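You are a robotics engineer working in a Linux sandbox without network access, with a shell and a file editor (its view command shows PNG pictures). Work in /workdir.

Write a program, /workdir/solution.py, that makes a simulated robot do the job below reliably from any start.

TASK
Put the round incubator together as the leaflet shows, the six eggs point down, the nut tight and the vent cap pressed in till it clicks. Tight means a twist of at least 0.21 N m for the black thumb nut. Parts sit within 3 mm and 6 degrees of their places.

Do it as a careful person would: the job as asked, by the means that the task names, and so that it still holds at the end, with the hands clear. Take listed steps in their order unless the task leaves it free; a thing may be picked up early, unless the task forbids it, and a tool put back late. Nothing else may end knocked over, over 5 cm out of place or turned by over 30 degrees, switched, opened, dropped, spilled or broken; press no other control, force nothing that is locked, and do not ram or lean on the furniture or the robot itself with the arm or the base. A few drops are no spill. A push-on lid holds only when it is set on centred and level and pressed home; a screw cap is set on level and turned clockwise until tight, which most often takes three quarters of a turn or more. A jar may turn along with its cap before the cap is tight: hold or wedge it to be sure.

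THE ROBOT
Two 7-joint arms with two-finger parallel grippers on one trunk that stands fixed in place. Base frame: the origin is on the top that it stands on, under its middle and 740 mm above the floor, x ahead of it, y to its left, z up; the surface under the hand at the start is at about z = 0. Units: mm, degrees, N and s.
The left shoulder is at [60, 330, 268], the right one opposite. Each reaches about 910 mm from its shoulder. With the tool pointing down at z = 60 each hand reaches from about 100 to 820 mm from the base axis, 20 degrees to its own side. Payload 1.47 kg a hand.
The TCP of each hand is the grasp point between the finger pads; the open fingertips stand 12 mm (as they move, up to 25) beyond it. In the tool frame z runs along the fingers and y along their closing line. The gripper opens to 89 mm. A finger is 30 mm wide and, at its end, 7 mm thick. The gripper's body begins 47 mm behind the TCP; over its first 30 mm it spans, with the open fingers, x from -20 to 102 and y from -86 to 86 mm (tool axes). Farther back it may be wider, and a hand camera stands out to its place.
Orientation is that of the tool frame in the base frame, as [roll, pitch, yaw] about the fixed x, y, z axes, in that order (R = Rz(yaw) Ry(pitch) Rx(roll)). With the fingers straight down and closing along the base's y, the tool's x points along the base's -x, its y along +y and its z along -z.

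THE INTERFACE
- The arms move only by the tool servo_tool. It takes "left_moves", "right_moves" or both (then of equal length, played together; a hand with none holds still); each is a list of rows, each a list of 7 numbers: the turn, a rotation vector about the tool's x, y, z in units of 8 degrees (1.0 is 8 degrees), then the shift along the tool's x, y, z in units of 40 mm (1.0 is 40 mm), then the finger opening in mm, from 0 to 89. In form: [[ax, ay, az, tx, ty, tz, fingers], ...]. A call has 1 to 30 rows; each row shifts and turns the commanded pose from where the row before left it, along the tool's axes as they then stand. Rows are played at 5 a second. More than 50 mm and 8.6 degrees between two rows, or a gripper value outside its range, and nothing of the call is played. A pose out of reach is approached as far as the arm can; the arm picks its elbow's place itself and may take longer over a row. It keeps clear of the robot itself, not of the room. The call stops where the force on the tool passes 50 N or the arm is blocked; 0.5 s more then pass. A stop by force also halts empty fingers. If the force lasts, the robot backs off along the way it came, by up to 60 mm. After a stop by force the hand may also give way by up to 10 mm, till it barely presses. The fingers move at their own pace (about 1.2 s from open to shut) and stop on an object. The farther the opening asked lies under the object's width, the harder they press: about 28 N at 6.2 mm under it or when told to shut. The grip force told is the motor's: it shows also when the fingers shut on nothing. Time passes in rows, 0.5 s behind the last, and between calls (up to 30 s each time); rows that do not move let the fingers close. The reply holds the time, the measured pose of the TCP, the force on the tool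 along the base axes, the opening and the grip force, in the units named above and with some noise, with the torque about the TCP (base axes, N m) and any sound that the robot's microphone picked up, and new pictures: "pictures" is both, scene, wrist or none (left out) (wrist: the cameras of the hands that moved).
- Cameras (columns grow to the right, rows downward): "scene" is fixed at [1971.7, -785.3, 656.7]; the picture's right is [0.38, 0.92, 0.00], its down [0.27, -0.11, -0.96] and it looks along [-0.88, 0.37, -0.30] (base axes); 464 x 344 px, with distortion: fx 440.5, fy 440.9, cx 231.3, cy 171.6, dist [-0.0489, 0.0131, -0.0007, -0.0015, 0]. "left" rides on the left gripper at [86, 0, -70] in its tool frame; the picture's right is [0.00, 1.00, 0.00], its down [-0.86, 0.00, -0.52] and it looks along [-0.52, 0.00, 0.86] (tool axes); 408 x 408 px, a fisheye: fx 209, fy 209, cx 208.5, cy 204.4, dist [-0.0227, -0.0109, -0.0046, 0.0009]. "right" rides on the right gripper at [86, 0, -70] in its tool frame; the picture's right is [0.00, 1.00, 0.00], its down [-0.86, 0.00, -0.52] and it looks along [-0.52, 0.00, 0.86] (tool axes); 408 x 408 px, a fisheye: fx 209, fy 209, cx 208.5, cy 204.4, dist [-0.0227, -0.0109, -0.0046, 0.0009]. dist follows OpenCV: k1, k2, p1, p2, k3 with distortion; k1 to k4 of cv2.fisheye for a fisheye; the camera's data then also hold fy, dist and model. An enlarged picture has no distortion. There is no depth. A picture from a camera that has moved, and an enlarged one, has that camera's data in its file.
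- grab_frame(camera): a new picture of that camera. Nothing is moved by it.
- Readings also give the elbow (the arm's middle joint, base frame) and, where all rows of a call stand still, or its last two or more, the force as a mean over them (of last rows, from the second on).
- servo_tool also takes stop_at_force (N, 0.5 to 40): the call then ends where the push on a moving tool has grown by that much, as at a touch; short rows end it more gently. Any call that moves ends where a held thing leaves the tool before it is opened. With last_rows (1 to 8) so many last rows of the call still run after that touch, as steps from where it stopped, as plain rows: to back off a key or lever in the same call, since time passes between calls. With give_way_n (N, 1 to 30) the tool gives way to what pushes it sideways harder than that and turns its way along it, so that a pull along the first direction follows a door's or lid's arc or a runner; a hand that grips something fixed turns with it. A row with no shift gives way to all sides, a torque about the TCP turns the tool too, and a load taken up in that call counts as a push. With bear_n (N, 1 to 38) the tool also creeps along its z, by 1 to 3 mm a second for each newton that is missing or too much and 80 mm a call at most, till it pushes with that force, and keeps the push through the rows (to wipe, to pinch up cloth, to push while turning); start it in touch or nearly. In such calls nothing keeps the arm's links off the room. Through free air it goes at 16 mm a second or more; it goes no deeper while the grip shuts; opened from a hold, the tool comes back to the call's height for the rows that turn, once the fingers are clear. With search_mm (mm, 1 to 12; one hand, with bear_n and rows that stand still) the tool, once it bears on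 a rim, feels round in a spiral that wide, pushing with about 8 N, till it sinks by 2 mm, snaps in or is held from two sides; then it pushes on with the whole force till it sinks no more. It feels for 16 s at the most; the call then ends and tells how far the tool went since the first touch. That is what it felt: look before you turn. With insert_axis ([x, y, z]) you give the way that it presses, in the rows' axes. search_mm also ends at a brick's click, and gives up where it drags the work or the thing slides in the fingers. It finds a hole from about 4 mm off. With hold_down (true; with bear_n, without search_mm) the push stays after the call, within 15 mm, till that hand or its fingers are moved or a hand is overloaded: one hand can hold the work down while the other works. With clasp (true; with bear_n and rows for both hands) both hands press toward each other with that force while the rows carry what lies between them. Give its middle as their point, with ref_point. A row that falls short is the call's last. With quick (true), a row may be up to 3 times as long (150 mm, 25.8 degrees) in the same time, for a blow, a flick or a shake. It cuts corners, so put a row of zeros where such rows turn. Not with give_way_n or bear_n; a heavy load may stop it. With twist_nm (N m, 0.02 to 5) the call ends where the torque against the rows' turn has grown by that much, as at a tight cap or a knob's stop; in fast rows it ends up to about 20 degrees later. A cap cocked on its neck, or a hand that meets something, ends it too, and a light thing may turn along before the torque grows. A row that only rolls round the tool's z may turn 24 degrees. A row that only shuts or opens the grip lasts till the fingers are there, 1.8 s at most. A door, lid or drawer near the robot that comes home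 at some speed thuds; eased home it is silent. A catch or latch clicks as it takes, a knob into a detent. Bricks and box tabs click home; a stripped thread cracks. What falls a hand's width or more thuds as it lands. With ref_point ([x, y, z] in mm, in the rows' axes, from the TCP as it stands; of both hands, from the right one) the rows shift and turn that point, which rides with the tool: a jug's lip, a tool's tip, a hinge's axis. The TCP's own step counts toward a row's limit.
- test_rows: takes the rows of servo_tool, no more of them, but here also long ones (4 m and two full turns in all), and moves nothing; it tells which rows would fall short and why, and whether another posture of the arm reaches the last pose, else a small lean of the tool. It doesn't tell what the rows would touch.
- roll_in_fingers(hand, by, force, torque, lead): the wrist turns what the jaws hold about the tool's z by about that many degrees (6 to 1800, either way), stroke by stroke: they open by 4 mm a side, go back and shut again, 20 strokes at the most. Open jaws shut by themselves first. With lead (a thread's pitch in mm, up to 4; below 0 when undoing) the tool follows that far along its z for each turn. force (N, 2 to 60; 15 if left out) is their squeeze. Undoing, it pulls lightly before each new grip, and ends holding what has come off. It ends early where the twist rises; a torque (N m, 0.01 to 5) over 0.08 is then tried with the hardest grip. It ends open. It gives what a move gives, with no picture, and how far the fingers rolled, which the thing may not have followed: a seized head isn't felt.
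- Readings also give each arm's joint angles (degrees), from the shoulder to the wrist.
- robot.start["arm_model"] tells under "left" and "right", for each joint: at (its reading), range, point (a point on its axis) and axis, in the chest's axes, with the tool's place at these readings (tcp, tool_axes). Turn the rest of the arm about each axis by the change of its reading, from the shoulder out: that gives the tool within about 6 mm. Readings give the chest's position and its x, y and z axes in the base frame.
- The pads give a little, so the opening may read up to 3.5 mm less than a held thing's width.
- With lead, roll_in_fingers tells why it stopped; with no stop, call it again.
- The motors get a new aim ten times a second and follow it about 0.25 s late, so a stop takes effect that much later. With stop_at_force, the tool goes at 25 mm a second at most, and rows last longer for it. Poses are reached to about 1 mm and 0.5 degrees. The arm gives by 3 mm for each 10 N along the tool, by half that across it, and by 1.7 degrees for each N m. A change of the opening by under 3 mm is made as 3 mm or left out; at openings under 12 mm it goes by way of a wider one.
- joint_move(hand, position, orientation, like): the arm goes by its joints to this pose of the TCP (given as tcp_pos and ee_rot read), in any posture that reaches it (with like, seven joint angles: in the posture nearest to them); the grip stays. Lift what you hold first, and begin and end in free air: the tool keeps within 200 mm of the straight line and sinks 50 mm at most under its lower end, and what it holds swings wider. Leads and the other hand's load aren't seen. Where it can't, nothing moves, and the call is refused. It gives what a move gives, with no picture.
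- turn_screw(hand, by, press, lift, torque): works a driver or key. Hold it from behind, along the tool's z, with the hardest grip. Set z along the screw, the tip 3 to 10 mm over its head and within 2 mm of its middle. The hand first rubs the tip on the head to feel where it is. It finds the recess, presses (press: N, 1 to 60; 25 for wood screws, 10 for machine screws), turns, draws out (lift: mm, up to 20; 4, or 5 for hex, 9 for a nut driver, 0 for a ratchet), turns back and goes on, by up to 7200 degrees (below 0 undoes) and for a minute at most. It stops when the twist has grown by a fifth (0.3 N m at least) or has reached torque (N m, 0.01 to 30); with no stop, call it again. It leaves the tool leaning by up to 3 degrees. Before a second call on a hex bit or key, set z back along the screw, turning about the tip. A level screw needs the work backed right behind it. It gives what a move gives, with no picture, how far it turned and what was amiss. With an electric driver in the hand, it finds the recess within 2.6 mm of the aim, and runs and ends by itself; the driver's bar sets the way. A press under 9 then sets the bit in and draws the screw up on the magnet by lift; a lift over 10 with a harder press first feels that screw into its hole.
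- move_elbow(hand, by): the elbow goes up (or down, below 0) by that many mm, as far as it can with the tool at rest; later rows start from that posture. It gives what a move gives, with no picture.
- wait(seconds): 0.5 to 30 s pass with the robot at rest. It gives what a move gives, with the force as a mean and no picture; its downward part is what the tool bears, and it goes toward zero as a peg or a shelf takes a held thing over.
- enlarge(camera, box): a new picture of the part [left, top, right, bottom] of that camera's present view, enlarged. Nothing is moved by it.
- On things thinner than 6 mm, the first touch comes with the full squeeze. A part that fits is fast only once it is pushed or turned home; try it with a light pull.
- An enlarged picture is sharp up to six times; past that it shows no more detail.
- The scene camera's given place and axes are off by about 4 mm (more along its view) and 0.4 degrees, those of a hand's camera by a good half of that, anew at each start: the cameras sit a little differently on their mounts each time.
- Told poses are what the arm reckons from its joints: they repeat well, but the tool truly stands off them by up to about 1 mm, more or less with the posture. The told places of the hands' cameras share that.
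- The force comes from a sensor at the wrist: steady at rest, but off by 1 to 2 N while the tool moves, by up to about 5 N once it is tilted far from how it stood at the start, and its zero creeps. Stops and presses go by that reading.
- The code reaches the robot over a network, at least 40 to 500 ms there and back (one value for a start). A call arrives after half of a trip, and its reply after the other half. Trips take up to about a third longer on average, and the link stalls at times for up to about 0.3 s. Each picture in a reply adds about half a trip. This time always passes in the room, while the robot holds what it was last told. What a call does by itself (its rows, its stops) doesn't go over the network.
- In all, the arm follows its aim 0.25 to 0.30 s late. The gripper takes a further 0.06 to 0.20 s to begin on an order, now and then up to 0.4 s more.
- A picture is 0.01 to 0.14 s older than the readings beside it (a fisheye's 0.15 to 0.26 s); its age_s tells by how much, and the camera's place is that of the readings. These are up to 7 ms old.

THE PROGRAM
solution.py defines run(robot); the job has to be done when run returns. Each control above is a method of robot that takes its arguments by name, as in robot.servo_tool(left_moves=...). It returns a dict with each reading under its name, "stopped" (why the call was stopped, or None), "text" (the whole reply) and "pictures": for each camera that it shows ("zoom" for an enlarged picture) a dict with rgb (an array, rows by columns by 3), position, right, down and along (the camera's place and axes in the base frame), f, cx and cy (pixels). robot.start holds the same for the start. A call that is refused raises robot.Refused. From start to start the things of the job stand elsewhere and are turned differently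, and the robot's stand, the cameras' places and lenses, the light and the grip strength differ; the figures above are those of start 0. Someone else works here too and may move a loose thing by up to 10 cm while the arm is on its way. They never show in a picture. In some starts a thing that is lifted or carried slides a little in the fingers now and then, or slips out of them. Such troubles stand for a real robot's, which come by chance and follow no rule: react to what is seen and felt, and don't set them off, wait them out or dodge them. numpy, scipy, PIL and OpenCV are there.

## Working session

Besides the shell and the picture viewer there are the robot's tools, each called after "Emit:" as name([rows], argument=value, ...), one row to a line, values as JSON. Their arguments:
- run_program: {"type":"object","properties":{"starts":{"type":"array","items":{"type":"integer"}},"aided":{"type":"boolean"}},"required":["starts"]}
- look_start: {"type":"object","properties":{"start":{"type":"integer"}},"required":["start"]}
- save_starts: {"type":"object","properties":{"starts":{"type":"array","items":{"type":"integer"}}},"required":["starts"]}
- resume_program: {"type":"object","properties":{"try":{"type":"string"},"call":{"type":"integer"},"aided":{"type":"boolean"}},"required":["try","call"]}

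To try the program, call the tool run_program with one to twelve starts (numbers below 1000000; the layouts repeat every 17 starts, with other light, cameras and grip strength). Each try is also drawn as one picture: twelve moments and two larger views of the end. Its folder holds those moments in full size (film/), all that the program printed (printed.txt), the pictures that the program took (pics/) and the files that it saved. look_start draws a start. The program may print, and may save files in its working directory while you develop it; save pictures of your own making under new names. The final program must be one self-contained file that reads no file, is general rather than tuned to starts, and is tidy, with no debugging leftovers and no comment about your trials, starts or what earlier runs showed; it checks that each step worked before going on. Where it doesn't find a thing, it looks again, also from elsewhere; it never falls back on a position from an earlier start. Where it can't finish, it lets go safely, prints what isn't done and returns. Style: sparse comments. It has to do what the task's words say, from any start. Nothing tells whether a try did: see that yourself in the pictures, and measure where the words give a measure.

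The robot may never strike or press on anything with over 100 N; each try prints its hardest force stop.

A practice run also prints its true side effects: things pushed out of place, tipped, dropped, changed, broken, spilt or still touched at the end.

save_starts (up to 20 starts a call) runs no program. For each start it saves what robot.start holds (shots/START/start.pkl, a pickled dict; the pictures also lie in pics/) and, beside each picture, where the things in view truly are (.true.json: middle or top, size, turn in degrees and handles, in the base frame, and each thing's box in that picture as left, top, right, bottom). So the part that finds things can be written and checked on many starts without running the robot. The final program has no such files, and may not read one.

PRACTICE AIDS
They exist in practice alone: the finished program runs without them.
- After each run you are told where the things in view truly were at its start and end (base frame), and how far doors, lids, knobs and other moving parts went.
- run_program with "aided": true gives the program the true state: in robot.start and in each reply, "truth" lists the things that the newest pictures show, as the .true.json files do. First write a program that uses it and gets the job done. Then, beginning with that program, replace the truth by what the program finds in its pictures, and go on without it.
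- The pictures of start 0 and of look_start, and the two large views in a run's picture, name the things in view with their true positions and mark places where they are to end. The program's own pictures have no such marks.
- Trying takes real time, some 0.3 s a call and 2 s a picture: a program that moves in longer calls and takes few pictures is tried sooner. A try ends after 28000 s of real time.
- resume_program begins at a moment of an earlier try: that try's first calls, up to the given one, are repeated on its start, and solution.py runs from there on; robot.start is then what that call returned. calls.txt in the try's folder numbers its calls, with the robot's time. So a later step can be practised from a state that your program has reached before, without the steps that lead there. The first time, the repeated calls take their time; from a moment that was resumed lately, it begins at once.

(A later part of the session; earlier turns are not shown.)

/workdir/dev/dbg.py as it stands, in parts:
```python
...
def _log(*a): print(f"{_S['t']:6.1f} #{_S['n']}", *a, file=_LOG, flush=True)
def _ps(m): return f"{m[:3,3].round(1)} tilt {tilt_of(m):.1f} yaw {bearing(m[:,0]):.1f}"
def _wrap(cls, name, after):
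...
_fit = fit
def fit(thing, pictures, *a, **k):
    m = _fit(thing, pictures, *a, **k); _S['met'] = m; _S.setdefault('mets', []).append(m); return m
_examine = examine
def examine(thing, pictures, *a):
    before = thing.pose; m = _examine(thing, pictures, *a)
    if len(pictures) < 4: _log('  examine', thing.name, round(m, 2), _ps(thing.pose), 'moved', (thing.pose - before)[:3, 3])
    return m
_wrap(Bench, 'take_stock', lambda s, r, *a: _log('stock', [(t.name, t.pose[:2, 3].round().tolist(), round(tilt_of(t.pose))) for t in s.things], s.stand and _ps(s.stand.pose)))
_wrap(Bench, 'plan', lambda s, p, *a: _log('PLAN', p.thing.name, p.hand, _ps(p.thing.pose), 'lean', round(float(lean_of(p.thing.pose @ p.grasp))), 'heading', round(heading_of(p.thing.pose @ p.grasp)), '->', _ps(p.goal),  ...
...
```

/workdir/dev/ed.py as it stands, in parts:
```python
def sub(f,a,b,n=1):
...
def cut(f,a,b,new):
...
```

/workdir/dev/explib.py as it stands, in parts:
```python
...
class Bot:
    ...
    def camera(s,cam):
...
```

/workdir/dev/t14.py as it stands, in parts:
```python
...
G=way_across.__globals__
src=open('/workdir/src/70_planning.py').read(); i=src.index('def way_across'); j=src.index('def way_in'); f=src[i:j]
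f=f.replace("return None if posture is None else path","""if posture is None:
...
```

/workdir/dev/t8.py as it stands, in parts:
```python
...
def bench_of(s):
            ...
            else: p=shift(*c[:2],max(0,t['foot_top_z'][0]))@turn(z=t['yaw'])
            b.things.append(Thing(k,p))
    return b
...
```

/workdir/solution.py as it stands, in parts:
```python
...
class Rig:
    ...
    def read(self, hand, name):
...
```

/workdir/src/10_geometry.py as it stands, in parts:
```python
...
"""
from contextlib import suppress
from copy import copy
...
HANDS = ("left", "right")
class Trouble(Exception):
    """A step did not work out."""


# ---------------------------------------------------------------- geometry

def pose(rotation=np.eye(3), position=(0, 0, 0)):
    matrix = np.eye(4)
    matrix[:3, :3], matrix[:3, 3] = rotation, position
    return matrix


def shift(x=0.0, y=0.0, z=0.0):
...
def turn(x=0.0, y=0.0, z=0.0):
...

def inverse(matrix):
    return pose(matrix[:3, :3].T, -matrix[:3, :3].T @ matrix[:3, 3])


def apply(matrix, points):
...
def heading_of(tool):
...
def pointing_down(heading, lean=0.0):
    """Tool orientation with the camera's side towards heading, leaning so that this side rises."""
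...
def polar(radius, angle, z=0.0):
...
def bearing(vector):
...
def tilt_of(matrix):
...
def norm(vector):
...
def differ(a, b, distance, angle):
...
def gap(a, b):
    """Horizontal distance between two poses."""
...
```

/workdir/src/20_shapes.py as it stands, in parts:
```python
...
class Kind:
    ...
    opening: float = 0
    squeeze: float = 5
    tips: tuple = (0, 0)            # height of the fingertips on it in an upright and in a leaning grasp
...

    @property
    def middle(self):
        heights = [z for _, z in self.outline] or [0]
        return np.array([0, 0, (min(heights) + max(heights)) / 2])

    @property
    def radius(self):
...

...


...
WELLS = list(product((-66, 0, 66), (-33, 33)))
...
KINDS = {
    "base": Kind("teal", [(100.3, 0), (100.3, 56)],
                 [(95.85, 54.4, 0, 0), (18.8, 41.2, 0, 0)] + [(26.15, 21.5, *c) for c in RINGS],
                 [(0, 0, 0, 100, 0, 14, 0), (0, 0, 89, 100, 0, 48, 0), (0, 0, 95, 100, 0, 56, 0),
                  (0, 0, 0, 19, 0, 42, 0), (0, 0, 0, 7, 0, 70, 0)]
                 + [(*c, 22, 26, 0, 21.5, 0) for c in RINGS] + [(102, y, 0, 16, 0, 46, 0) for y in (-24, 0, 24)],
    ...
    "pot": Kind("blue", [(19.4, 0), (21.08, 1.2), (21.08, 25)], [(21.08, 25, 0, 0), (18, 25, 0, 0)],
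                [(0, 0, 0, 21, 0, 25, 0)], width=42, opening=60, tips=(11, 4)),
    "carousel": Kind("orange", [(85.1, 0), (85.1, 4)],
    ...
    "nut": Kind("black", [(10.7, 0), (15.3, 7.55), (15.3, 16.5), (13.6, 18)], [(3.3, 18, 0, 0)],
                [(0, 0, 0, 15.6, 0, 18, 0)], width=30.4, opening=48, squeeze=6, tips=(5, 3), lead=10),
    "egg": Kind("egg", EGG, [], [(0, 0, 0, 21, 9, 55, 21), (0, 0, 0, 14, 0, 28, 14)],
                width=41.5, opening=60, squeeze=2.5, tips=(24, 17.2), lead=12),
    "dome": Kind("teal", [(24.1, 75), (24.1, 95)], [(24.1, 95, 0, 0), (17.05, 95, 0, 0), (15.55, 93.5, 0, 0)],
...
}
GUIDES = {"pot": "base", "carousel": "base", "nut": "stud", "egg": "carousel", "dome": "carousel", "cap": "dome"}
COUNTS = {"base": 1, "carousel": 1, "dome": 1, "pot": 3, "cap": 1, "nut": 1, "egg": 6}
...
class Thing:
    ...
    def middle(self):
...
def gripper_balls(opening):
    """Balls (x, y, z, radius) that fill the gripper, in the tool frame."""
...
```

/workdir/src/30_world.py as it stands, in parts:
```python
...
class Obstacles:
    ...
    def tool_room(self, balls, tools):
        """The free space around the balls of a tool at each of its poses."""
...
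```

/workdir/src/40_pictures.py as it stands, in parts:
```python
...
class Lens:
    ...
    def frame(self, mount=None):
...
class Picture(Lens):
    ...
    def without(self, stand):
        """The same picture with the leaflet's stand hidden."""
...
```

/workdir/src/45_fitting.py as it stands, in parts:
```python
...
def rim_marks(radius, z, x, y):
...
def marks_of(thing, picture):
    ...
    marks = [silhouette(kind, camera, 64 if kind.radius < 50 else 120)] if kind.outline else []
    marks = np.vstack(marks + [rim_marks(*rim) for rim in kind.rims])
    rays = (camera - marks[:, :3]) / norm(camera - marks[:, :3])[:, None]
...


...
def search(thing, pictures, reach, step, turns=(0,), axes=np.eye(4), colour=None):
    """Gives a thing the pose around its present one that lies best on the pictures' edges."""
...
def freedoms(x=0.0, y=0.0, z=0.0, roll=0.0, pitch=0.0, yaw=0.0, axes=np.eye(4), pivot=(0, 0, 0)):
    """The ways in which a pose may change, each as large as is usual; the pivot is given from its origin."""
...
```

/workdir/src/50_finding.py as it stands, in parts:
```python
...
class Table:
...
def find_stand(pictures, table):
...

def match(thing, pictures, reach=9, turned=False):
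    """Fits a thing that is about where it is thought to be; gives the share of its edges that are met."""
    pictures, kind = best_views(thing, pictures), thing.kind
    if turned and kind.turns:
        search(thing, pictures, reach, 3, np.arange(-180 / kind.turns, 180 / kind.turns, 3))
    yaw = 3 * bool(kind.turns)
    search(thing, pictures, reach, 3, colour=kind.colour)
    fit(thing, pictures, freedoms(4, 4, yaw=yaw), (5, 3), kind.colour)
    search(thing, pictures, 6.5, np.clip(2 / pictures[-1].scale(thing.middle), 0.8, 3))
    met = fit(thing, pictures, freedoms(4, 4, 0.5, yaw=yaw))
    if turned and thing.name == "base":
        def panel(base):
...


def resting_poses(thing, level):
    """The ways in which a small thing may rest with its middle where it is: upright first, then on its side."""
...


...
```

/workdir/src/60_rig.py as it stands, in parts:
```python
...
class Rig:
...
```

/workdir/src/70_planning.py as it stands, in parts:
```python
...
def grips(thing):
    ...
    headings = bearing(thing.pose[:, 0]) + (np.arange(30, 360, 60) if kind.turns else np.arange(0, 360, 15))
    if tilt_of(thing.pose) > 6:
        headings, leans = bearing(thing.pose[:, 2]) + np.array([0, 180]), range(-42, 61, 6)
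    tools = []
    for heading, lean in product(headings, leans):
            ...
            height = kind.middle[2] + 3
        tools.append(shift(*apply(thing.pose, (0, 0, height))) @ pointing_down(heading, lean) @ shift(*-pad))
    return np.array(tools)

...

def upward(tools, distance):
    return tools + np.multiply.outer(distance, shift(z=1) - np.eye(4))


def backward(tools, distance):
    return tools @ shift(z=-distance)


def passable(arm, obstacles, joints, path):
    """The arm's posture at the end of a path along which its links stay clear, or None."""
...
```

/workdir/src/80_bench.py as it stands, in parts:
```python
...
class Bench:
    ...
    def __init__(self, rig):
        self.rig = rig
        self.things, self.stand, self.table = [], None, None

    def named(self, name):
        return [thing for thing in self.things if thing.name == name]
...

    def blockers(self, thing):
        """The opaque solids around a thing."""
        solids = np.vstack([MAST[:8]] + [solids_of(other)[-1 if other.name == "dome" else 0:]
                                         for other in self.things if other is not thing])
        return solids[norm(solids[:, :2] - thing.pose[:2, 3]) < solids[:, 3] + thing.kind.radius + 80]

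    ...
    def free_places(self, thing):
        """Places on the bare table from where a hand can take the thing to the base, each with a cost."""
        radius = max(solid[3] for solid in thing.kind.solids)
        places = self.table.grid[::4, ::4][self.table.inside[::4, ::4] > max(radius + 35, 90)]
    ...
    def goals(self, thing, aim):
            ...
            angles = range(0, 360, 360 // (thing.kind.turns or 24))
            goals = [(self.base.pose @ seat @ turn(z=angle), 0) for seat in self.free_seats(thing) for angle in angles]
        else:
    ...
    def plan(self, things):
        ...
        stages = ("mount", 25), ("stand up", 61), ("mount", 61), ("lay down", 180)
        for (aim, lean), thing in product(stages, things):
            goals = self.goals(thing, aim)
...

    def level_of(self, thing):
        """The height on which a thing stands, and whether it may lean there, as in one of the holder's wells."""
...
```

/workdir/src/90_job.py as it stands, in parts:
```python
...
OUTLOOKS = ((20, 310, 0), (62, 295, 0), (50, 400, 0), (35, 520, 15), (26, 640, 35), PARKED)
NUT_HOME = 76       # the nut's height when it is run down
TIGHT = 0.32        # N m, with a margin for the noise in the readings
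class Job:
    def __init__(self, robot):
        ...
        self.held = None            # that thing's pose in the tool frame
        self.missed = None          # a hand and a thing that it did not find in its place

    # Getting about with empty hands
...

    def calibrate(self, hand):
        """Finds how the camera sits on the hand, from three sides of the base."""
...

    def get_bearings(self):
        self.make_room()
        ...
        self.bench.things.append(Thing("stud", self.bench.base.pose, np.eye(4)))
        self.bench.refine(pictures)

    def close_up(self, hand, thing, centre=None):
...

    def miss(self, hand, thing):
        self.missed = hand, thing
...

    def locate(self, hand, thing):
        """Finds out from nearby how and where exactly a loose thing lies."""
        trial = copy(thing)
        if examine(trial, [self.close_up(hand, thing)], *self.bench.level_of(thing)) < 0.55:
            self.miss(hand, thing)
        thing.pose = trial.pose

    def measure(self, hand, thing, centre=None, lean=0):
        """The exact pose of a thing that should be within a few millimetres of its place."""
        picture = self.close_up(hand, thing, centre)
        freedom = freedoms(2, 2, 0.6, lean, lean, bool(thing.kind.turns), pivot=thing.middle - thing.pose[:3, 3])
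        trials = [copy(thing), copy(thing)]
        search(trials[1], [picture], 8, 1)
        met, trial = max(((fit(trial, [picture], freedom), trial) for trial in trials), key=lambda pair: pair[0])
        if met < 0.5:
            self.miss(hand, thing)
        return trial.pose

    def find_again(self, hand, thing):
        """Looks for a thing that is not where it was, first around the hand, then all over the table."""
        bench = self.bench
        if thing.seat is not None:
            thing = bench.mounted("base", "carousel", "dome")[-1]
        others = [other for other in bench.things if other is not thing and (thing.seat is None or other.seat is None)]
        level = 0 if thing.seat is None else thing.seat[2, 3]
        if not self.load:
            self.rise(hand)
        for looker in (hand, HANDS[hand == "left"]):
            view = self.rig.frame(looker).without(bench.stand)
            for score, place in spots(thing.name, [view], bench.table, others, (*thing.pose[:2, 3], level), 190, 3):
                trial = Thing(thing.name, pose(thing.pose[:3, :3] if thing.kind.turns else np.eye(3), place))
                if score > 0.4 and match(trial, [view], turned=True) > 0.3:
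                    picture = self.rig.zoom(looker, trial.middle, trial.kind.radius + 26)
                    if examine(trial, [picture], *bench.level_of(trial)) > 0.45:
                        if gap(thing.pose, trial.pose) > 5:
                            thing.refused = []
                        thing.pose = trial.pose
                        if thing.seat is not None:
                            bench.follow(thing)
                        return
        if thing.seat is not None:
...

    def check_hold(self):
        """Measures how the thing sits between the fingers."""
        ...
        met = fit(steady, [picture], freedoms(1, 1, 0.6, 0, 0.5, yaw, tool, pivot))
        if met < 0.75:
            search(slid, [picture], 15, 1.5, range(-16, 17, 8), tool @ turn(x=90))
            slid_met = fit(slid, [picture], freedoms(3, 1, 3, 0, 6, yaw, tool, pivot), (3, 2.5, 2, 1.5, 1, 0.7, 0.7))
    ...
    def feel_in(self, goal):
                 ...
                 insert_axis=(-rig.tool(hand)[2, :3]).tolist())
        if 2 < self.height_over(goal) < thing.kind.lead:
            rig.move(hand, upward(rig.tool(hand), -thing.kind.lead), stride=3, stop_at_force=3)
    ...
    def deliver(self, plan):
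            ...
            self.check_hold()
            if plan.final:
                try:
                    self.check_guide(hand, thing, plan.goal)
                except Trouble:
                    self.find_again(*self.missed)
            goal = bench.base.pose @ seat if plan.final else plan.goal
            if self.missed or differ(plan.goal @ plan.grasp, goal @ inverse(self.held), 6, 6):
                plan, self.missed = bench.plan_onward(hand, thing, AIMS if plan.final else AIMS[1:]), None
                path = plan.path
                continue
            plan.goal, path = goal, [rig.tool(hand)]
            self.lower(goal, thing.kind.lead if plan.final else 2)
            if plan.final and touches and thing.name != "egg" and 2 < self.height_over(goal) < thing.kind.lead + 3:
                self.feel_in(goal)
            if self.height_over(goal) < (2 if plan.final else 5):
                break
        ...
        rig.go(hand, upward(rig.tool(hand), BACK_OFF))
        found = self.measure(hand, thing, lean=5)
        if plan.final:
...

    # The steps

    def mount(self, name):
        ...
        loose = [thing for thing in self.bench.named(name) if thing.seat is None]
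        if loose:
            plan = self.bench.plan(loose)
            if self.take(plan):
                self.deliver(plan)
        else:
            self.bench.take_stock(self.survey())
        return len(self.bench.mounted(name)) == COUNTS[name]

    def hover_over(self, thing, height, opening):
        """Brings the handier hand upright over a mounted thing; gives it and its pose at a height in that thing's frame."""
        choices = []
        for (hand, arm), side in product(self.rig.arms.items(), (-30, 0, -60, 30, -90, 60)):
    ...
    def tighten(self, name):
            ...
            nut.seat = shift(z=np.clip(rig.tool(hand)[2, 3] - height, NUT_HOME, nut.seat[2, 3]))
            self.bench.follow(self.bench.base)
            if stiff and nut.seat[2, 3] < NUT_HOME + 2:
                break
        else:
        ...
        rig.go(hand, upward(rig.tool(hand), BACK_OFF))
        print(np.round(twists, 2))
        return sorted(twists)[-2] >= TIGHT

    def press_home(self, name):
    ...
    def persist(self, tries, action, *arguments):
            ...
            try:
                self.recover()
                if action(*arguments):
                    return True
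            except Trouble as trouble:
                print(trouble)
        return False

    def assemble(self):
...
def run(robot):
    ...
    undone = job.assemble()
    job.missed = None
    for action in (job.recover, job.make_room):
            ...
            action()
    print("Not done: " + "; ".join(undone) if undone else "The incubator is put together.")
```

```bash
cd /workdir/dev && python - <<'EOF'
from ed import *
sub('src/10_geometry.py','from contextlib import suppress','from contextlib import contextmanager, suppress')
sub('src/10_geometry.py','''    """A step did not work out."""
''','''    """A step did not work out."""


class Missing(Trouble):
    """A hand did not find a thing in its place."""

    def __init__(self, hand, thing):
        super().__init__(f"the {thing.name} is not where it was expected")
        self.hand, self.thing = hand, thing
''')
sub('src/20_shapes.py','squeeze: float = 5','squeeze: float = 6')
sub('src/20_shapes.py','width=30.4, opening=48, squeeze=6,','width=30.4, opening=48,')
sub('src/20_shapes.py','opening=60, squeeze=2.5, ','opening=60, ')
cut('src/20_shapes.py','GUIDES =','COUNTS','''GUIDES = {"pot": ["base"], "carousel": ["base"], "nut": ["stud", "carousel"], "egg": ["carousel"],
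          "dome": ["carousel"], "cap": ["dome"]}
''')
sub('src/45_fitting.py','[rim_marks(*rim) for rim in kind.rims])','[rim_marks(*rim) for rim in kind.rims if camera[2] > rim[1]] + [np.empty((0, 6))])')
sub('src/45_fitting.py','''def fit(thing''','''def tumbling(thing, shifted, tilted):
    """The freedoms of a thing that may lie any way."""
    return freedoms(shifted, shifted, shifted, tilted, tilted, 3 * bool(thing.kind.turns), thing.pose,
                    thing.middle - thing.pose[:3, 3])


def fit(thing''')
cut('src/50_finding.py','def match(','    yaw = 3','''def match(thing, pictures, reach=9, turned=False):
    """Fits a thing that is about where it is thought to be; gives the share of its edges that are met."""
    pictures, kind = best_views(thing, pictures), thing.kind
    if turned and kind.turns:
        search(thing, pictures, 40, 4, colour=kind.colour)
        search(thing, pictures, reach, 3, np.arange(-180 / kind.turns, 180 / kind.turns, 3))
''')
cut('src/50_finding.py','def resting_poses(',None,'''def best_of(thing, starts, judge):
    """Gives a thing the best pose that is reached from one of the starts, without spinning it about its axis."""
    trials = [Thing(thing.name, start) for start in starts]
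    met, best = max(((judge(trial), trial.pose) for trial in trials), key=lambda pair: pair[0])
    thing.pose = best if thing.kind.turns else best @ turn(z=bearing((inverse(best) @ thing.pose)[:, 0]))
    return met


def match_on_table(thing, pictures):
    """Finds out whether a thing stands or lies, and where exactly."""
    kind, (x, y, _), pictures = thing.kind, thing.middle, best_views(thing, pictures)
    side = turn(y=84 if thing.name == "egg" else 90) @ shift(*-kind.middle)
    lying = [shift(x, y, kind.radius) @ turn(z=angle) @ side for angle in range(0, 360, 45)]

    def judge(trial):
        met = match(trial, pictures)
        if tilt_of(trial.pose) < 45:
            return met
        turning = freedoms(2, 2, yaw=20, pivot=trial.middle - trial.pose[:3, 3])
        return fit(trial, pictures, turning, (4, 3, 2, 1.5, 1, 0.7)) - 0.06

    upright = Thing(thing.name, shift(x, y) @ turn(z=bearing(thing.pose[:, 0])))
    sure = kind.radius > 23 or (match(copy(upright), pictures) > 0.8 and not pictures[-1].wide)
    return best_of(thing, [upright.pose] + ([] if sure else lying), judge)


def match_in_well(thing, pictures):
    """Finds out where an egg stands in the holder, and how it leans."""
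    pictures = best_views(thing, pictures)

    def judge(trial):
        match(trial, pictures)
        return fit(trial, pictures, freedoms(2, 2, 0.5, 7, 7, pivot=trial.kind.middle), (3, 2.5, 2, 1.5, 1, 0.7, 0.7))

    return best_of(thing, [shift(*thing.middle[:2], 4)], judge)


def match_any_way(thing, pictures):
    """Finds out from several sides how a thing lies whose middle is about known."""
    kind, pictures = thing.kind, best_views(thing, pictures)
    tilts = (45, 90, 135) if kind.radius < 23 else (10,)

    def judge(trial):
        if kind.turns:
            search(trial, pictures, 12, 4, np.arange(0, 360 / kind.turns, 5), trial.pose)
        fit(trial, pictures, tumbling(trial, 4, 10), (7, 5, 3), kind.colour)
        return fit(trial, pictures, tumbling(trial, 3, 8), (3, 2.5, 2, 1.5, 1, 0.7)) - tilt_of(trial.pose) / 3000

    return best_of(thing, [shift(*thing.middle) @ turn(z=heading) @ turn(y=tilt) @ shift(*-kind.middle)
                           for tilt, heading in [(0, 0), *product(tilts, range(0, 360, 45))]], judge)
''')
# bench
sub('src/80_bench.py','''        self.things, self.stand, self.table = [], None, None
''','''        self.things, self.stand, self.table = [], None, None
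        self.mistakes = []          # things as they were thought to lie where they were then not found
''')
cut('src/80_bench.py','    def level_of(',None,'''    def on_base(self, thing):
        return norm(thing.middle[:2] - self.base.pose[:2, 3]) < 104 + thing.kind.radius * (thing.kind.radius > 50) / 2

    def examine(self, thing, pictures):
        """Finds out how a loose thing rests, and where exactly; gives the share of its edges that are met."""
        if self.on_base(thing):
            return fit(thing, pictures, tumbling(thing, 1.5, 3), (4, 3, 2, 1.5, 1, 0.7))
        wells = [apply(holder.pose, (*well, 0)) for holder in self.named("holder") for well in WELLS]
        if thing.name == "egg" and any(norm(well[:2] - thing.middle[:2]) < 16 for well in wells):
            return match_in_well(thing, pictures)
        return match_on_table(thing, pictures)

    def book(self, thing):
        """Notes a thing as mounted if it sits in one of its seats."""
        for seat in self.free_seats(thing):
            if norm(apply(self.base.pose @ seat, thing.kind.middle) - thing.middle) < 4 and tilt_of(thing.pose) < 5.5:
                thing.seat, thing.pose = seat, self.base.pose @ seat

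    def follow(self, reference):
        """Moves the base and all that is mounted on it along with one of these parts."""
        base = reference.pose @ inverse(reference.seat)
        for thing in self.mounted(*KINDS):
            thing.pose = upward(base, -base[2, 3]) @ thing.seat

    def sightings(self, name, views, others, count, rotation=np.eye(3), **region):
        """The likeliest things of a kind that the views show beside the others."""
        found = []
        for score, place in spots(name, views, self.table, others, count=count + 2, **region):
            if score > 0.35:
                thing = Thing(name, pose(rotation, place))
                score += match(thing, views, turned=True)
                score -= 0.15 * sum(old.name == name and gap(old.pose, thing.pose) < 12 for old in self.mistakes)
                found.append((score, thing))
        return [thing for score, thing in sorted(found, key=lambda pair: -pair[0])[:count] if score > 0.8]

    def take_stock(self, pictures):
        """Finds the stand and all that is not mounted yet in views of the whole table."""
        self.table = Table(pictures)
        self.stand = find_stand(pictures, self.table)
        views = [picture.without(self.stand) for picture in pictures]
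        self.things = [thing for thing in self.things if thing.seat is not None]
        for name, count in COUNTS.items():
            if missing := count - len(self.named(name)):
                self.things += self.sightings(name, views, self.things, missing)
            if name == "dome":
                self.things += filter(None, [find_holder(views, self.table, self.things)])

    def refine(self, pictures):
        """Measures everything in the same views again, now that the cameras are known better."""
        if self.stand:
            fit(self.stand, pictures, freedoms(5, 5, 2, 2, 2, 2), (6, 5, 4), "ground")
        views = [picture.without(self.stand) for picture in pictures]
        for thing in self.things:
            if thing.name == "egg":
                self.examine(thing, views)
            elif thing.name not in ("base", "holder"):
                match(thing, views)

    def find_base(self, pictures):
        """Looks for the base around its last place, by its uppermost large part; gives whether it was found."""
        top = self.mounted("base", "carousel", "dome")[-1]
        views = [picture.without(self.stand) for picture in pictures]
        for seen in self.sightings(top.name, views, [], 1, top.pose[:3, :3], centre=top.pose[:3, 3], reach=190):
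            top.pose = seen.pose
            self.follow(top)
            return True
        return False

    def find_on_table(self, thing, picture):
        """Looks for a thing around its last place; gives whether it was found."""
        views, others = [picture.without(self.stand)], [other for other in self.things if other is not thing]
        for seen in self.sightings(thing.name, views, others, 1, centre=thing.middle * (1, 1, 0), reach=190):
            if not self.on_base(seen) and self.examine(seen, views) > 0.45:
                thing.pose, thing.refused = seen.pose, thing.refused * int(gap(thing.pose, seen.pose) < 5)
                return True
        return False

    def find_on_base(self, thing, pictures):
        """Looks for a thing that may have fallen onto the base; gives whether it was found."""
        wide = [picture for picture in pictures if picture.wide]
        score, place = max((spots(thing.name, wide, self.table, self.mounted(thing.name), (*self.base.pose[:2, 3], level),
                                  150, 1)[0] for level in range(0, 140, 6)), key=lambda spot: spot[0])
        seen = Thing(thing.name, shift(*place))
        for picture in pictures:
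            picture.blockers = self.blockers(seen, thing)
        if score < 0.35 or match_any_way(seen, pictures) < 0.45:
            return False
        thing.pose = seen.pose
        self.book(thing)
        return True
''')
sub('src/80_bench.py','''    def blockers(self, thing):''','''    def blockers(self, thing, without=None):''')
sub('src/80_bench.py','''for other in self.things if other is not thing])
        return solids''','''for other in self.things if other not in (thing, without)])
        return solids''')
sub('src/80_bench.py','''            goals = [(self.base.pose @ seat @ turn(z=angle), 0) for seat in self.free_seats(thing) for angle in angles]''',
'''            goals = [(self.base.pose @ seat @ turn(z=angle), gap(self.base.pose @ seat, thing.pose) / 60)
                     for seat in self.free_seats(thing) for angle in angles]''')
sub('src/80_bench.py','product(stages, things):','product(stages, sorted(things, key=lambda thing: gap(thing.pose, self.base.pose))):')
sub('src/70_planning.py','''    if tilt_of(thing.pose) > 6:
        headings, leans = bearing(thing.pose[:, 2]) + np.array([0, 180]), range(-42, 61, 6)
''','''    if tilt_of(thing.pose) > 6 and not kind.turns:
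        headings, leans = bearing(thing.pose[:, 2]) + np.array([0, 180]), range(-42, 61, 6)
''')
sub('src/70_planning.py','''        tools.append(shift(*apply(thing.pose, (0, 0, height))) @ pointing_down(heading, lean) @ shift(*-pad))
''','''        frame = thing.pose @ turn(z=-bearing(thing.pose[:, 0])) if kind.turns else shift(*apply(thing.pose, (0, 0, height)))
        tools.append(frame @ shift(z=height * bool(kind.turns)) @ pointing_down(heading, lean) @ shift(*-pad))
''')
# job
sub('src/90_job.py','''        self.missed = None          # a hand and a thing that it did not find in its place
''','''        self.missed = {}            # things that were not found in their places, and by which hand
        self.base_seen = False      # whether the base was looked for since the last part went on
''')
cut('src/90_job.py','    def calibrate(','    def get_bearings','''    def look_around(self, hand, thing):
        """Whole and enlarged views of a large thing, from as many as three sides."""
        rig, arm, obstacles = self.rig, self.rig.arms[hand], self.bench.obstacles(hand)
        ahead, pictures = bearing(thing.pose[:3, 3] - arm.shoulder), []
        for side in (-105, 0, 105):
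            for lean, height in product((0, 12, 24, 36), (140, 180, 230)):
                hover = (shift(*thing.middle) @ turn(*polar(lean, ahead - 90)) @ pointing_down(ahead + side)
                         @ shift(-20, 0, -height))
                handy = obstacles.tool_room(gripper_balls(89), hover) > 15 and strain(arm, hover[None])[0] < 25
                approach = handy and way_in(arm, obstacles, backward(hover, -BACK_OFF), 89)
                if approach:
                    with suppress(Trouble):
                        self.approach(hand, hover, approach[1], 89)
                        pictures += [rig.frame(hand), rig.zoom(hand, thing.middle, 85)]
                    break
        return pictures

    def calibrate(self, hand):
        """Finds how the camera sits on the hand, from views of the base or else of the carousel."""
        for thing in self.bench.named("base") + self.bench.named("carousel"):
            pictures, trial, loose = self.look_around(hand, thing), copy(thing), freedoms(4, 4, 0.4, yaw=3)
            if len(pictures) >= 4:
                fit(trial, pictures, loose, (10, 7, 5, 3, 2), thing.kind.colour, calibrate=True)
                if fit(trial, pictures, loose, (1.5, 1, 0.7, 0.7), calibrate=True) < 0.5:
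                    self.rig.eyes[hand].mount = np.zeros(6)
                    raise Trouble(f"the {thing.name} is not where it was seen")
                thing.pose = trial.pose
                return

''')
sub('src/90_job.py','''        self.bench.refine(pictures)
''','''        self.bench.follow(self.bench.base)
        self.bench.refine(pictures)
''')
cut('src/90_job.py','    def miss(','    def check_hold','''    def locate(self, hand, thing):
        """Finds out from nearby how and where exactly a loose thing lies."""
        trial = copy(thing)
        if self.bench.examine(trial, [self.close_up(hand, thing)]) < 0.55:
            self.bench.mistakes.append(copy(thing))
            raise Missing(hand, thing)
        thing.pose = trial.pose if tilt_of(trial.pose) > 6 or trial.pose[2, 3] > 2 else upward(trial.pose, -trial.pose[2, 3])

    def measure(self, hand, thing, centre=None, lean=0):
        """The exact pose of a thing that should be within a few millimetres of its place, at its known height."""
        picture, yaw = self.close_up(hand, thing, centre), bool(thing.kind.turns)
        freedom = freedoms(2, 2, 0.8, lean, lean, yaw, pivot=thing.middle - thing.pose[:3, 3])
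        trials = [copy(thing), copy(thing)]
        search(trials[1], [picture], 8, 1, (-6, -3, 0, 3, 6) if yaw else (0,))
        met, trial = max(((fit(trial, [picture], freedom), trial) for trial in trials), key=lambda pair: pair[0])
        if met < 0.5:
            raise Missing(hand, thing)
        return upward(trial.pose, thing.middle[2] - trial.middle[2])

    def find_again(self, hand, thing):
        """Looks for a thing that is not where it was: around the hand, on the base, and all over the table."""
        rig, bench = self.rig, self.bench
        rig.call("wait", seconds=2)
        self.rise(hand)
        rig.grip(hand, 89)
        if thing.seat is not None:
            if not (bench.find_base([rig.frame(hand)]) or bench.find_base(self.survey())):
                raise Trouble("the base was not found again")
            self.base_seen = True
            return
        searches = [lambda: bench.find_on_table(thing, rig.frame(hand)), lambda: self.search_base(thing, hand)]
        if not any(found() for found in searches[::-1 if bench.on_base(thing) else 1]):
            bench.take_stock(self.survey())

    def search_base(self, thing, hand):
        for looker in (hand, HANDS[hand == "left"]):
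            pictures = self.look_around(looker, self.bench.base)
            if len(pictures) >= 4:
                return self.bench.find_on_base(thing, pictures)
        return False

    def check_guide(self, hand, thing, goal):
        """Measures anew where the base stands, by the part that takes the thing."""
        centre = goal[:3, 3] + polar(thing.kind.radius, heading_of(self.rig.tool(hand)), 10)
        for guide in self.bench.mounted(*GUIDES[thing.name]):
            with suppress(Missing):
                guide.pose = self.measure(hand, guide, guide.middle if guide.name == "stud" else centre)
                return self.bench.follow(guide)
        if not (self.base_seen or self.bench.find_base([self.rig.frame(hand)])):
            raise Missing(hand, self.bench.base)

''')
sub('src/90_job.py','''        if met < 0.75:
''','''        steady.pose = upward(steady.pose, thing.middle[2] - steady.middle[2])
        if met < 0.75:
''')
cut('src/90_job.py','            if plan.final:\n                try:','            plan.goal, path = goal','''            if plan.final:
                self.check_guide(hand, thing, plan.goal)
            goal = bench.base.pose @ seat if plan.final else plan.goal
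            if differ(plan.goal @ plan.grasp, goal @ inverse(self.held), 6, 6):
                plan = bench.plan_onward(hand, thing, AIMS if plan.final else AIMS[1:])
                path = plan.path
                continue
''')
sub('src/90_job.py','''and 2 < self.height_over(goal) < thing.kind.lead + 3:''','''and SEATED < self.height_over(goal) < thing.kind.lead + 3:''')
sub('src/90_job.py','''self.height_over(goal) < (2 if plan.final else 5):''','''self.height_over(goal) < (SEATED if plan.final and thing.name != "egg" else 5):''')
sub('src/90_job.py','''if 2 < self.height_over(goal) < thing.kind.lead:''','''if SEATED < self.height_over(goal) < thing.kind.lead:''')
sub('src/90_job.py','''NUT_HOME = 76 ''','''SEATED = 3          # a part that stops higher than this over its seat is not in
NUT_HOME = 76 ''')
cut('src/90_job.py','        found = self.measure(hand, thing, lean=5)','    # The steps','''        thing.pose = self.measure(hand, thing, lean=5)
        if plan.final:
            bench.book(thing)
            self.base_seen = False

    @contextmanager
    def braced(self):
        """Reports what goes wrong inside, and notes what has to be looked for."""
        try:
            yield
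        except Trouble as trouble:
            print(trouble)
            if isinstance(trouble, Missing):
                self.missed[trouble.thing] = trouble.hand

    def unload(self):
        """Sets down what is still held."""
        (hand, thing), rig = self.load, self.rig
        thing.pose = rig.tool(hand) @ self.held
        if rig.gripping(hand):
            with self.braced():
                self.deliver(self.bench.plan_onward(hand, thing, AIMS[1:]))
        if self.load:
            if rig.gripping(hand):
                rig.move(hand, upward(rig.tool(hand), -rig.tool(hand)[2, 3]), stride=5, stop_at_force=3)
            thing.pose, self.missed[thing] = rig.tool(hand) @ self.held, hand
            self.let_go()

    def recover(self):
        if self.load:
            self.unload()
        while self.missed:
            thing, hand = self.missed.popitem()
            if thing in self.bench.things:
                self.find_again(hand, thing)

''')
cut('src/90_job.py','        else:\n            self.bench.take_stock(self.survey())','        return len','''        else:
            self.bench.take_stock(self.survey())
            fallen = Thing(name, self.bench.base.pose)
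            if len(self.bench.named(name)) < COUNTS[name] and self.search_base(fallen, HANDS[0]):
                self.bench.things.append(fallen)
''')
sub('src/90_job.py','''        if loose:
            plan = self.bench.plan(loose)
            if self.take(plan):
                self.deliver(plan)
        else:
''','''        if loose:
            plan = self.bench.plan(loose)
            if self.take(plan):
                self.deliver(plan)
        elif len(self.bench.named(name)) < COUNTS[name]:
''')
sub('src/90_job.py','''        print(np.round(twists, 2))
''','''        print(np.round(twists, 2))
        self.missed[nut] = hand
''')
sub('src/90_job.py','''            try:
                self.recover()
                if action(*arguments):
                    return True
            except Trouble as trouble:
                print(trouble)
''','''            with self.braced():
                self.recover()
                if action(*arguments):
                    return True
''')
cut('src/90_job.py','    job.missed = None','    print("Not done','''    with job.braced():
        if job.load:
            job.unload()
        job.make_room()
''')
# debug
sub('dev/dbg.py','''_examine = examine
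def examine(thing, pictures, *a):
    before = thing.pose; m = _examine(thing, pictures, *a)
    if len(pictures) < 4: _log('  examine', thing.name, round(m, 2), _ps(thing.pose), 'moved', (thing.pose - before)[:3, 3])
    return m
''','''_examine = Bench.examine
def _ex(s, thing, pictures):
    before = thing.pose; m = _examine(s, thing, pictures)
    if len(pictures) < 4: _log('  examine', thing.name, round(m, 2), _ps(thing.pose), 'moved', (thing.pose - before)[:3, 3])
    return m
Bench.examine = _ex
_any = match_any_way
def match_any_way(thing, pictures):
    before = thing.middle; m = _any(thing, pictures); _log('  any_way', thing.name, round(m, 2), 'from', before, 'middle', thing.middle, _ps(thing.pose)); return m
_wrap(Bench, 'book', lambda s, r, t: _log('  book', t.name, t.seat is not None))
_wrap(Bench, 'find_base', lambda s, r, *a: _log('  find_base', r, _ps(s.base.pose)))
_wrap(Bench, 'find_on_table', lambda s, r, t, *a: _log('  find_on_table', t.name, r, _ps(t.pose)))
def _fob(s, t, pictures):
    _pk.dump(dict(name=t.name, pose=t.pose, things=[(x.name, x.pose, x.seat) for x in s.things]), open(f"b{_S['n']:04d}.pkl", 'wb'))
    r = _fob0(s, t, pictures); _log('  find_on_base', t.name, r, _ps(t.pose)); return r
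_fob0 = Bench.find_on_base; Bench.find_on_base = _fob
''')
EOF
sed -n '/def grips/,/return np.array(tools)/p' ../src/70_planning.py
```

```text
def grips(thing):
    """Tool poses that grip a thing with a level closing line."""
    kind, leans = thing.kind, (0, 12, 24, 36, 45, 53, 60, -12, -24, -36)
    headings = bearing(thing.pose[:, 0]) + (np.arange(30, 360, 60) if kind.turns else np.arange(0, 360, 15))
    if tilt_of(thing.pose) > 6 and not kind.turns:
        headings, leans = bearing(thing.pose[:, 2]) + np.array([0, 180]), range(-42, 61, 6)
    tools = []
    for heading, lean in product(headings, leans):
        sine, cosine = np.sin(np.radians(lean)), np.cos(np.radians(lean))
        pad = np.array([-8 * sine, 0, fingertip(kind.width) - 6 - 4 * abs(sine)])
        height = np.interp(abs(lean), (0, 55), kind.tips) + (6 + 4 * abs(sine)) * cosine + (15 - 8 * abs(sine)) * abs(sine)
        if tilt_of(thing.pose) > 45 and thing.name != "egg":
            height = kind.middle[2] + 3
        frame = thing.pose @ turn(z=-bearing(thing.pose[:, 0])) if kind.turns else shift(*apply(thing.pose, (0, 0, height)))
        tools.append(frame @ shift(z=height * bool(kind.turns)) @ pointing_down(heading, lean) @ shift(*-pad))
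    return np.array(tools)
```

```bash
cd /workdir/dev && python - <<'EOF'
from ed import *
sub('src/90_job.py','''        thing.pose = trial.pose if tilt_of(trial.pose) > 6 or trial.pose[2, 3] > 2 else upward(trial.pose, -trial.pose[2, 3])
''','''        thing.pose = trial.pose
''')
sub('src/50_finding.py','''    pictures, kind = best_views(thing, pictures), thing.kind
    if turned''','''    pictures, kind, level = best_views(thing, pictures), thing.kind, thing.pose[2, 3]
    if turned''')
sub('src/50_finding.py','''    met = fit(thing, pictures, freedoms(4, 4, 0.5, yaw=yaw))
''','''    met = fit(thing, pictures, freedoms(4, 4, 0.6, yaw=yaw))
    thing.pose = upward(thing.pose, level - thing.pose[2, 3])
''')
sub('src/50_finding.py','''is thought to be; gives the share''','''is thought to be, at its known height; gives the share''')
sub('src/70_planning.py','''def upward(tools, distance):
    return tools + np.multiply.outer(distance, shift(z=1) - np.eye(4))


def backward(tools, distance):
    return tools @ shift(z=-distance)


''','')
sub('src/10_geometry.py','''def inverse(''','''def upward(poses, distance):
    return poses + np.multiply.outer(distance, shift(z=1) - np.eye(4))


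def backward(poses, distance):
    return poses @ shift(z=-distance)


def inverse(''')
sub('src/20_shapes.py','''    @property
    def release(''','''    @property
    def extent(self):
        return max(solid[3] for solid in self.solids)

    @property
    def release(''')
sub('src/80_bench.py','< 104 + thing.kind.radius * (thing.kind.radius > 50) / 2','< 92 + thing.kind.extent')
sub('src/80_bench.py','radius = max(solid[3] for solid in thing.kind.solids)','radius = thing.kind.extent')
sub('src/80_bench.py','''        score, place = max((spots(thing.name, wide, self.table, self.mounted(thing.name), (*self.base.pose[:2, 3], level),
                                  150, 1)[0] for level in range(0, 140, 6)), key=lambda spot: spot[0])
''','''        others = [other for other in self.named(thing.name) if other is not thing]
        score, place = max((spots(thing.name, wide, self.table, others, (*self.base.pose[:2, 3], level), 150, 1)[0]
                            for level in range(0, 140, 6)), key=lambda spot: spot[0])
''')
sub('src/70_planning.py','''        frame = thing.pose @ turn(z=-bearing(thing.pose[:, 0])) if kind.turns else shift(*apply(thing.pose, (0, 0, height)))
        tools.append(frame @ shift(z=height * bool(kind.turns)) @ pointing_down(heading, lean) @ shift(*-pad))
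''','''        tools.append(shift(*apply(thing.pose, (0, 0, height))) @ axes @ pointing_down(heading, lean) @ shift(*-pad))
''')
sub('src/70_planning.py','''    headings = bearing(thing.pose[:, 0]) + (np.arange(30, 360, 60) if kind.turns else np.arange(0, 360, 15))
    if tilt_of(thing.pose) > 6 and not kind.turns:
        headings, leans = bearing(thing.pose[:, 2]) + np.array([0, 180]), range(-42, 61, 6)
''','''    axes, headings = pose(thing.pose[:3, :3]), range(30, 360, 60) if kind.turns else range(0, 360, 15)
    if tilt_of(thing.pose) > 30:
        axes, headings, leans = np.eye(4), bearing(thing.pose[:, 2]) + np.array([0, 180]), range(-42, 61, 6)
''')
sub('src/70_planning.py','"""Tool poses that grip a thing with a level closing line."""','"""Tool poses that grip a thing across its axis."""')
sub('dev/t8.py',"b.things.append(Thing(k,p))","b.things.append(Thing(k,p))")
EOF
timeout 200 python t8.py 12 1 | cut -c1-300; cd ..; dev/build.sh dev/dbg.py; python -c "import ast;ast.parse(open('solution.py').read())"
```

```text
12: potL12 potL53>[660. 160.] potL0 potL60>[680. 180.] potL0 carR12(3s) nutL0 eggL0 eggR0 eggR0 eggL0 eggL0 eggL-24>[300. 240.] eggL0 domR0(3s) capR24  18
1: potR0 potL0 potL0 carL45>[660. 200.](3s) carL0(4s) nutL0 eggL4 eggL0 eggL0 eggL-24 eggL-12 eggL36>[660. 120.] eggL0 domR0(2s) capL24  19
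```

Emit:
run_program(starts=[0,7,9,2], aided=true)

```text
start 0: the program ran to its end; ended at 852 s after 412 calls; force stops 0; side effects: none; picture: runs/029_start0/film.png
truly, at the start (base frame, mm): round incubator base middle [420.0, -53.0, 46.0], turned 0.0 degrees; water pot middle [429.0, 99.0, 13.0], turned -82.0 degrees; water pot middle [416.0, -295.0, 13.0], turned 166.0 degrees; water pot middle [52.0, 111.0, 13.0], turned 13.0 degrees; egg carousel middle [181.0, -25.0, 17.0], turned -7.0 degrees; hatching egg middle [589.0, -67.0, 31.0], turned 0.0 degrees; hatching egg middle [672.0, -195.0, 27.0], turned 57.0 degrees; hatching egg middle [517.0, -274.0, 27.0], turned -169.0 degrees; hatching egg middle [802.0, -112.0, 27.0], turned -90.0 degrees; hatching egg middle [692.0, -321.0, 27.0], turned 13.0 degrees; hatching egg middle [425.0, -220.0, 27.0], turned -91.0 degrees; clear dome middle [634.0, 80.0, 48.0], turned -1.0 degrees; black thumb nut middle [328.0, -311.0, 9.0], turned 57.0 degrees; vent cap middle [48.0, -239.0, 13.0], turned 148.0 degrees; hatching egg holder middle [655.0, -100.0, 13.0], turned 0.0 degrees; leaflet middle [423.0, 314.0, 133.0], turned 0.0 degrees
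truly, at the end (base frame, mm): round incubator base middle [420.0, -53.0, 46.0], turned 0.0 degrees; water pot middle [375.0, -20.0, 27.0], turned -67.0 degrees; water pot middle [419.0, -97.0, 27.0], turned -135.0 degrees; water pot middle [465.0, -20.0, 27.0], turned 72.0 degrees; egg carousel middle [420.0, -45.0, 59.0], turned -60.0 degrees; hatching egg middle [478.0, -44.0, 73.0], turned 0.0 degrees; hatching egg middle [391.0, 6.0, 73.0], turned 117.0 degrees; hatching egg middle [363.0, -45.0, 73.0], turned 161.0 degrees; hatching egg middle [449.0, 6.0, 73.0], turned -44.0 degrees; hatching egg middle [449.0, -95.0, 73.0], turned 28.0 degrees; hatching egg middle [391.0, -95.0, 73.0], turned -76.0 degrees; clear dome middle [421.0, -45.0, 96.0], turned -16.0 degrees; black thumb nut middle [420.0, -45.0, 85.0], turned 63.0 degrees; vent cap middle [421.0, -45.0, 146.0], turned 147.0 degrees; leaflet middle [423.0, 314.0, 133.0], turned 0.0 degrees
[0.   0.24 0.43 0.43 0.31 0.28]
the left arm cannot go the planned way
The incubator is put together.

start 7: the program ran to its end; ended at 1204 s after 581 calls; force stops 0; side effects: none; picture: runs/029_start7/film.png
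truly, at the start (base frame, mm): round incubator base middle [380.0, 53.0, 46.0], turned -180.0 degrees; water pot middle [760.0, 37.0, 13.0], turned 32.0 degrees; water pot middle [414.0, 212.0, 13.0], turned -80.0 degrees; water pot middle [553.0, 299.0, 13.0], turned -170.0 degrees; egg carousel middle [614.0, 30.0, 17.0], turned 175.0 degrees; hatching egg middle [339.0, 223.0, 27.0], turned -148.0 degrees; hatching egg middle [145.0, 67.0, 31.0], turned -180.0 degrees; hatching egg middle [442.0, -123.0, 27.0], turned 70.0 degrees; hatching egg middle [499.0, 212.0, 27.0], turned -81.0 degrees; hatching egg middle [226.0, 244.0, 27.0], turned -68.0 degrees; hatching egg middle [62.0, 184.0, 27.0], turned 136.0 degrees; clear dome middle [166.0, -86.0, 48.0], turned 178.0 degrees; black thumb nut middle [741.0, 206.0, 9.0], turned -134.0 degrees; vent cap middle [846.0, 8.0, 13.0], turned -7.0 degrees; leaflet middle [400.0, -331.0, 133.0], turned 180.0 degrees; hatching egg holder middle [145.0, 100.0, 13.0], turned -180.0 degrees
truly, at the end (base frame, mm): round incubator base middle [353.0, 58.0, 46.0], turned 177.0 degrees; egg carousel middle [353.0, 50.0, 59.0], turned 177.0 degrees; hatching egg middle [327.0, 102.0, 73.0], turned -167.0 degrees; hatching egg middle [410.0, 47.0, 73.0], turned -152.0 degrees; hatching egg middle [321.0, 2.0, 73.0], turned 84.0 degrees; hatching egg middle [385.0, 99.0, 73.0], turned -85.0 degrees; hatching egg middle [295.0, 53.0, 73.0], turned -148.0 degrees; hatching egg middle [379.0, -2.0, 73.0], turned 74.0 degrees; clear dome middle [354.0, 51.0, 96.0], turned 175.0 degrees; black thumb nut middle [353.0, 50.0, 85.0], turned -172.0 degrees; vent cap middle [354.0, 51.0, 146.0], turned -10.0 degrees; leaflet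 middle [400.0, -331.0, 133.0], turned 180.0 degrees
the base is not where it was expected
the carousel did not go in
[0.   0.24 0.4  0.48 0.31 0.24]
The incubator is put together.

start 9: the program ran to its end; ended at 814 s after 445 calls; force stops 0; side effects: none; picture: runs/029_start9/film.png
truly, at the start (base frame, mm): round incubator base middle [420.0, -172.0, 46.0], turned -87.0 degrees; water pot middle [383.0, -4.0, 13.0], turned -175.0 degrees; water pot middle [238.0, -290.0, 13.0], turned 53.0 degrees; water pot middle [22.0, 112.0, 13.0], turned 53.0 degrees; egg carousel middle [200.0, 74.0, 17.0], turned -4.0 degrees; hatching egg middle [386.0, 136.0, 27.0], turned 142.0 degrees; hatching egg middle [525.0, 94.0, 27.0], turned 95.0 degrees; hatching egg middle [509.0, 27.0, 27.0], turned -158.0 degrees; hatching egg middle [584.0, -238.0, 27.0], turned 138.0 degrees; hatching egg middle [829.0, -113.0, 27.0], turned -168.0 degrees; hatching egg middle [707.0, -265.0, 27.0], turned 136.0 degrees; clear dome middle [673.0, 90.0, 48.0], turned 1.0 degrees; black thumb nut middle [59.0, -87.0, 9.0], turned 147.0 degrees; vent cap middle [167.0, -159.0, 13.0], turned -96.0 degrees; leaflet middle [374.0, 310.0, 133.0], turned 1.0 degrees; hatching egg holder middle [655.0, -100.0, 13.0], turned 0.0 degrees
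truly, at the end (base frame, mm): round incubator base middle [420.0, -172.0, 46.0], turned -87.0 degrees; water pot middle [377.0, -175.0, 27.0], turned 158.0 degrees; water pot middle [457.0, -215.0, 27.0], turned 11.0 degrees; water pot middle [451.0, -125.0, 27.0], turned -33.0 degrees; egg carousel middle [428.0, -172.0, 59.0], turned 33.0 degrees; hatching egg middle [377.0, -146.0, 73.0], turned 130.0 degrees; hatching egg middle [425.0, -113.0, 73.0], turned 98.0 degrees; hatching egg middle [477.0, -140.0, 73.0], turned 1.0 degrees; hatching egg middle [481.0, -198.0, 73.0], turned 141.0 degrees; hatching egg middle [431.0, -229.0, 73.0], turned -165.0 degrees; hatching egg middle [380.0, -203.0, 73.0], turned 154.0 degrees; clear dome middle [429.0, -173.0, 96.0], turned -101.0 degrees; black thumb nut middle [428.0, -172.0, 85.0], turned -170.0 degrees; vent cap middle [429.0, -173.0, 146.0], turned -123.0 degrees; leaflet middle [374.0, 310.0, 133.0], turned 1.0 degrees
the right arm cannot go the planned way
[0.   0.31 0.47 0.23 0.27 0.11 0.13 0.41]
the egg is not where it was expected
The incubator is put together.

start 2: the program ran to its end; ended at 789 s after 383 calls; force stops 0; side effects: ri hatch3 broken; picture: runs/029_start2/film.png
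truly, at the start (base frame, mm): round incubator base middle [480.0, 53.0, 46.0], turned -180.0 degrees; water pot middle [502.0, 239.0, 13.0], turned 1.0 degrees; water pot middle [719.0, 87.0, 13.0], turned -44.0 degrees; water pot middle [816.0, 228.0, 13.0], turned 125.0 degrees; egg carousel middle [765.0, -65.0, 17.0], turned 94.0 degrees; hatching egg middle [372.0, 294.0, 27.0], turned 133.0 degrees; hatching egg middle [258.0, 60.0, 31.0], turned -180.0 degrees; hatching egg middle [256.0, 223.0, 27.0], turned 22.0 degrees; hatching egg middle [520.0, -99.0, 27.0], turned -21.0 degrees; hatching egg middle [84.0, 176.0, 27.0], turned 172.0 degrees; hatching egg middle [259.0, 290.0, 27.0], turned -88.0 degrees; clear dome middle [260.0, -90.0, 48.0], turned -180.0 degrees; black thumb nut middle [644.0, 101.0, 9.0], turned -101.0 degrees; vent cap middle [843.0, 138.0, 13.0], turned -120.0 degrees; leaflet middle [426.0, -307.0, 133.0], turned -178.0 degrees; hatching egg holder middle [257.0, 93.0, 13.0], turned -180.0 degrees
truly, at the end (base frame, mm): round incubator base middle [480.0, 53.0, 46.0], turned 180.0 degrees; egg carousel middle [480.0, 45.0, 59.0], turned 120.0 degrees; hatching egg middle [510.0, 96.0, 73.0], turned 149.0 degrees; hatching egg middle [422.0, 45.0, 73.0], turned -165.0 degrees; hatching egg middle [539.0, 45.0, 73.0], turned 22.0 degrees; hatching egg middle [-1198.0, 8898.0, -60713.0], turned -24.0 degrees; hatching egg middle [450.0, 96.0, 73.0], turned 83.0 degrees; hatching egg middle [451.0, -5.0, 73.0], turned -149.0 degrees; clear dome middle [260.0, -90.0, 48.0], turned -180.0 degrees; black thumb nut middle [480.0, 45.0, 85.0], turned -138.0 degrees; vent cap middle [843.0, 138.0, 13.0], turned -120.0 degrees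; leaflet middle [426.0, -307.0, 133.0], turned -178.0 degrees
[0.   0.35 0.32 0.38 0.24 0.21]
the right hand did not get through: stopped in row 9 (right hand): the held thing left the tool; the commanded pose is now the measured one
the egg is not where it was expected
no way to take the egg was found
no way to take the egg was found
no way to take the egg was found
no way to take the egg was found
no way to take the egg was found
no way to take the egg was found
no way to take the egg was found
no way to take the egg was found
no way to take the egg was found
no way to take the egg was found
no way to take the egg was found
no way to take the egg was found
no way to take the egg was found
no way to take the egg was found
no way to take the egg was found
no way to take the egg was found
no way to take the egg was found
no way to take the egg was found
no way to take the egg was found
no way to take the egg was found
no way to take the egg was found
no way to take the egg was found
no way to take the egg was found
no way to take the egg was found
no way to take the egg was found
no way to take the egg was found
no way to take the egg was found
no way to take the egg was found
no way to take the egg was found
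Not done: put the eggs in; put the dome on; put the cap in; press the cap home
```

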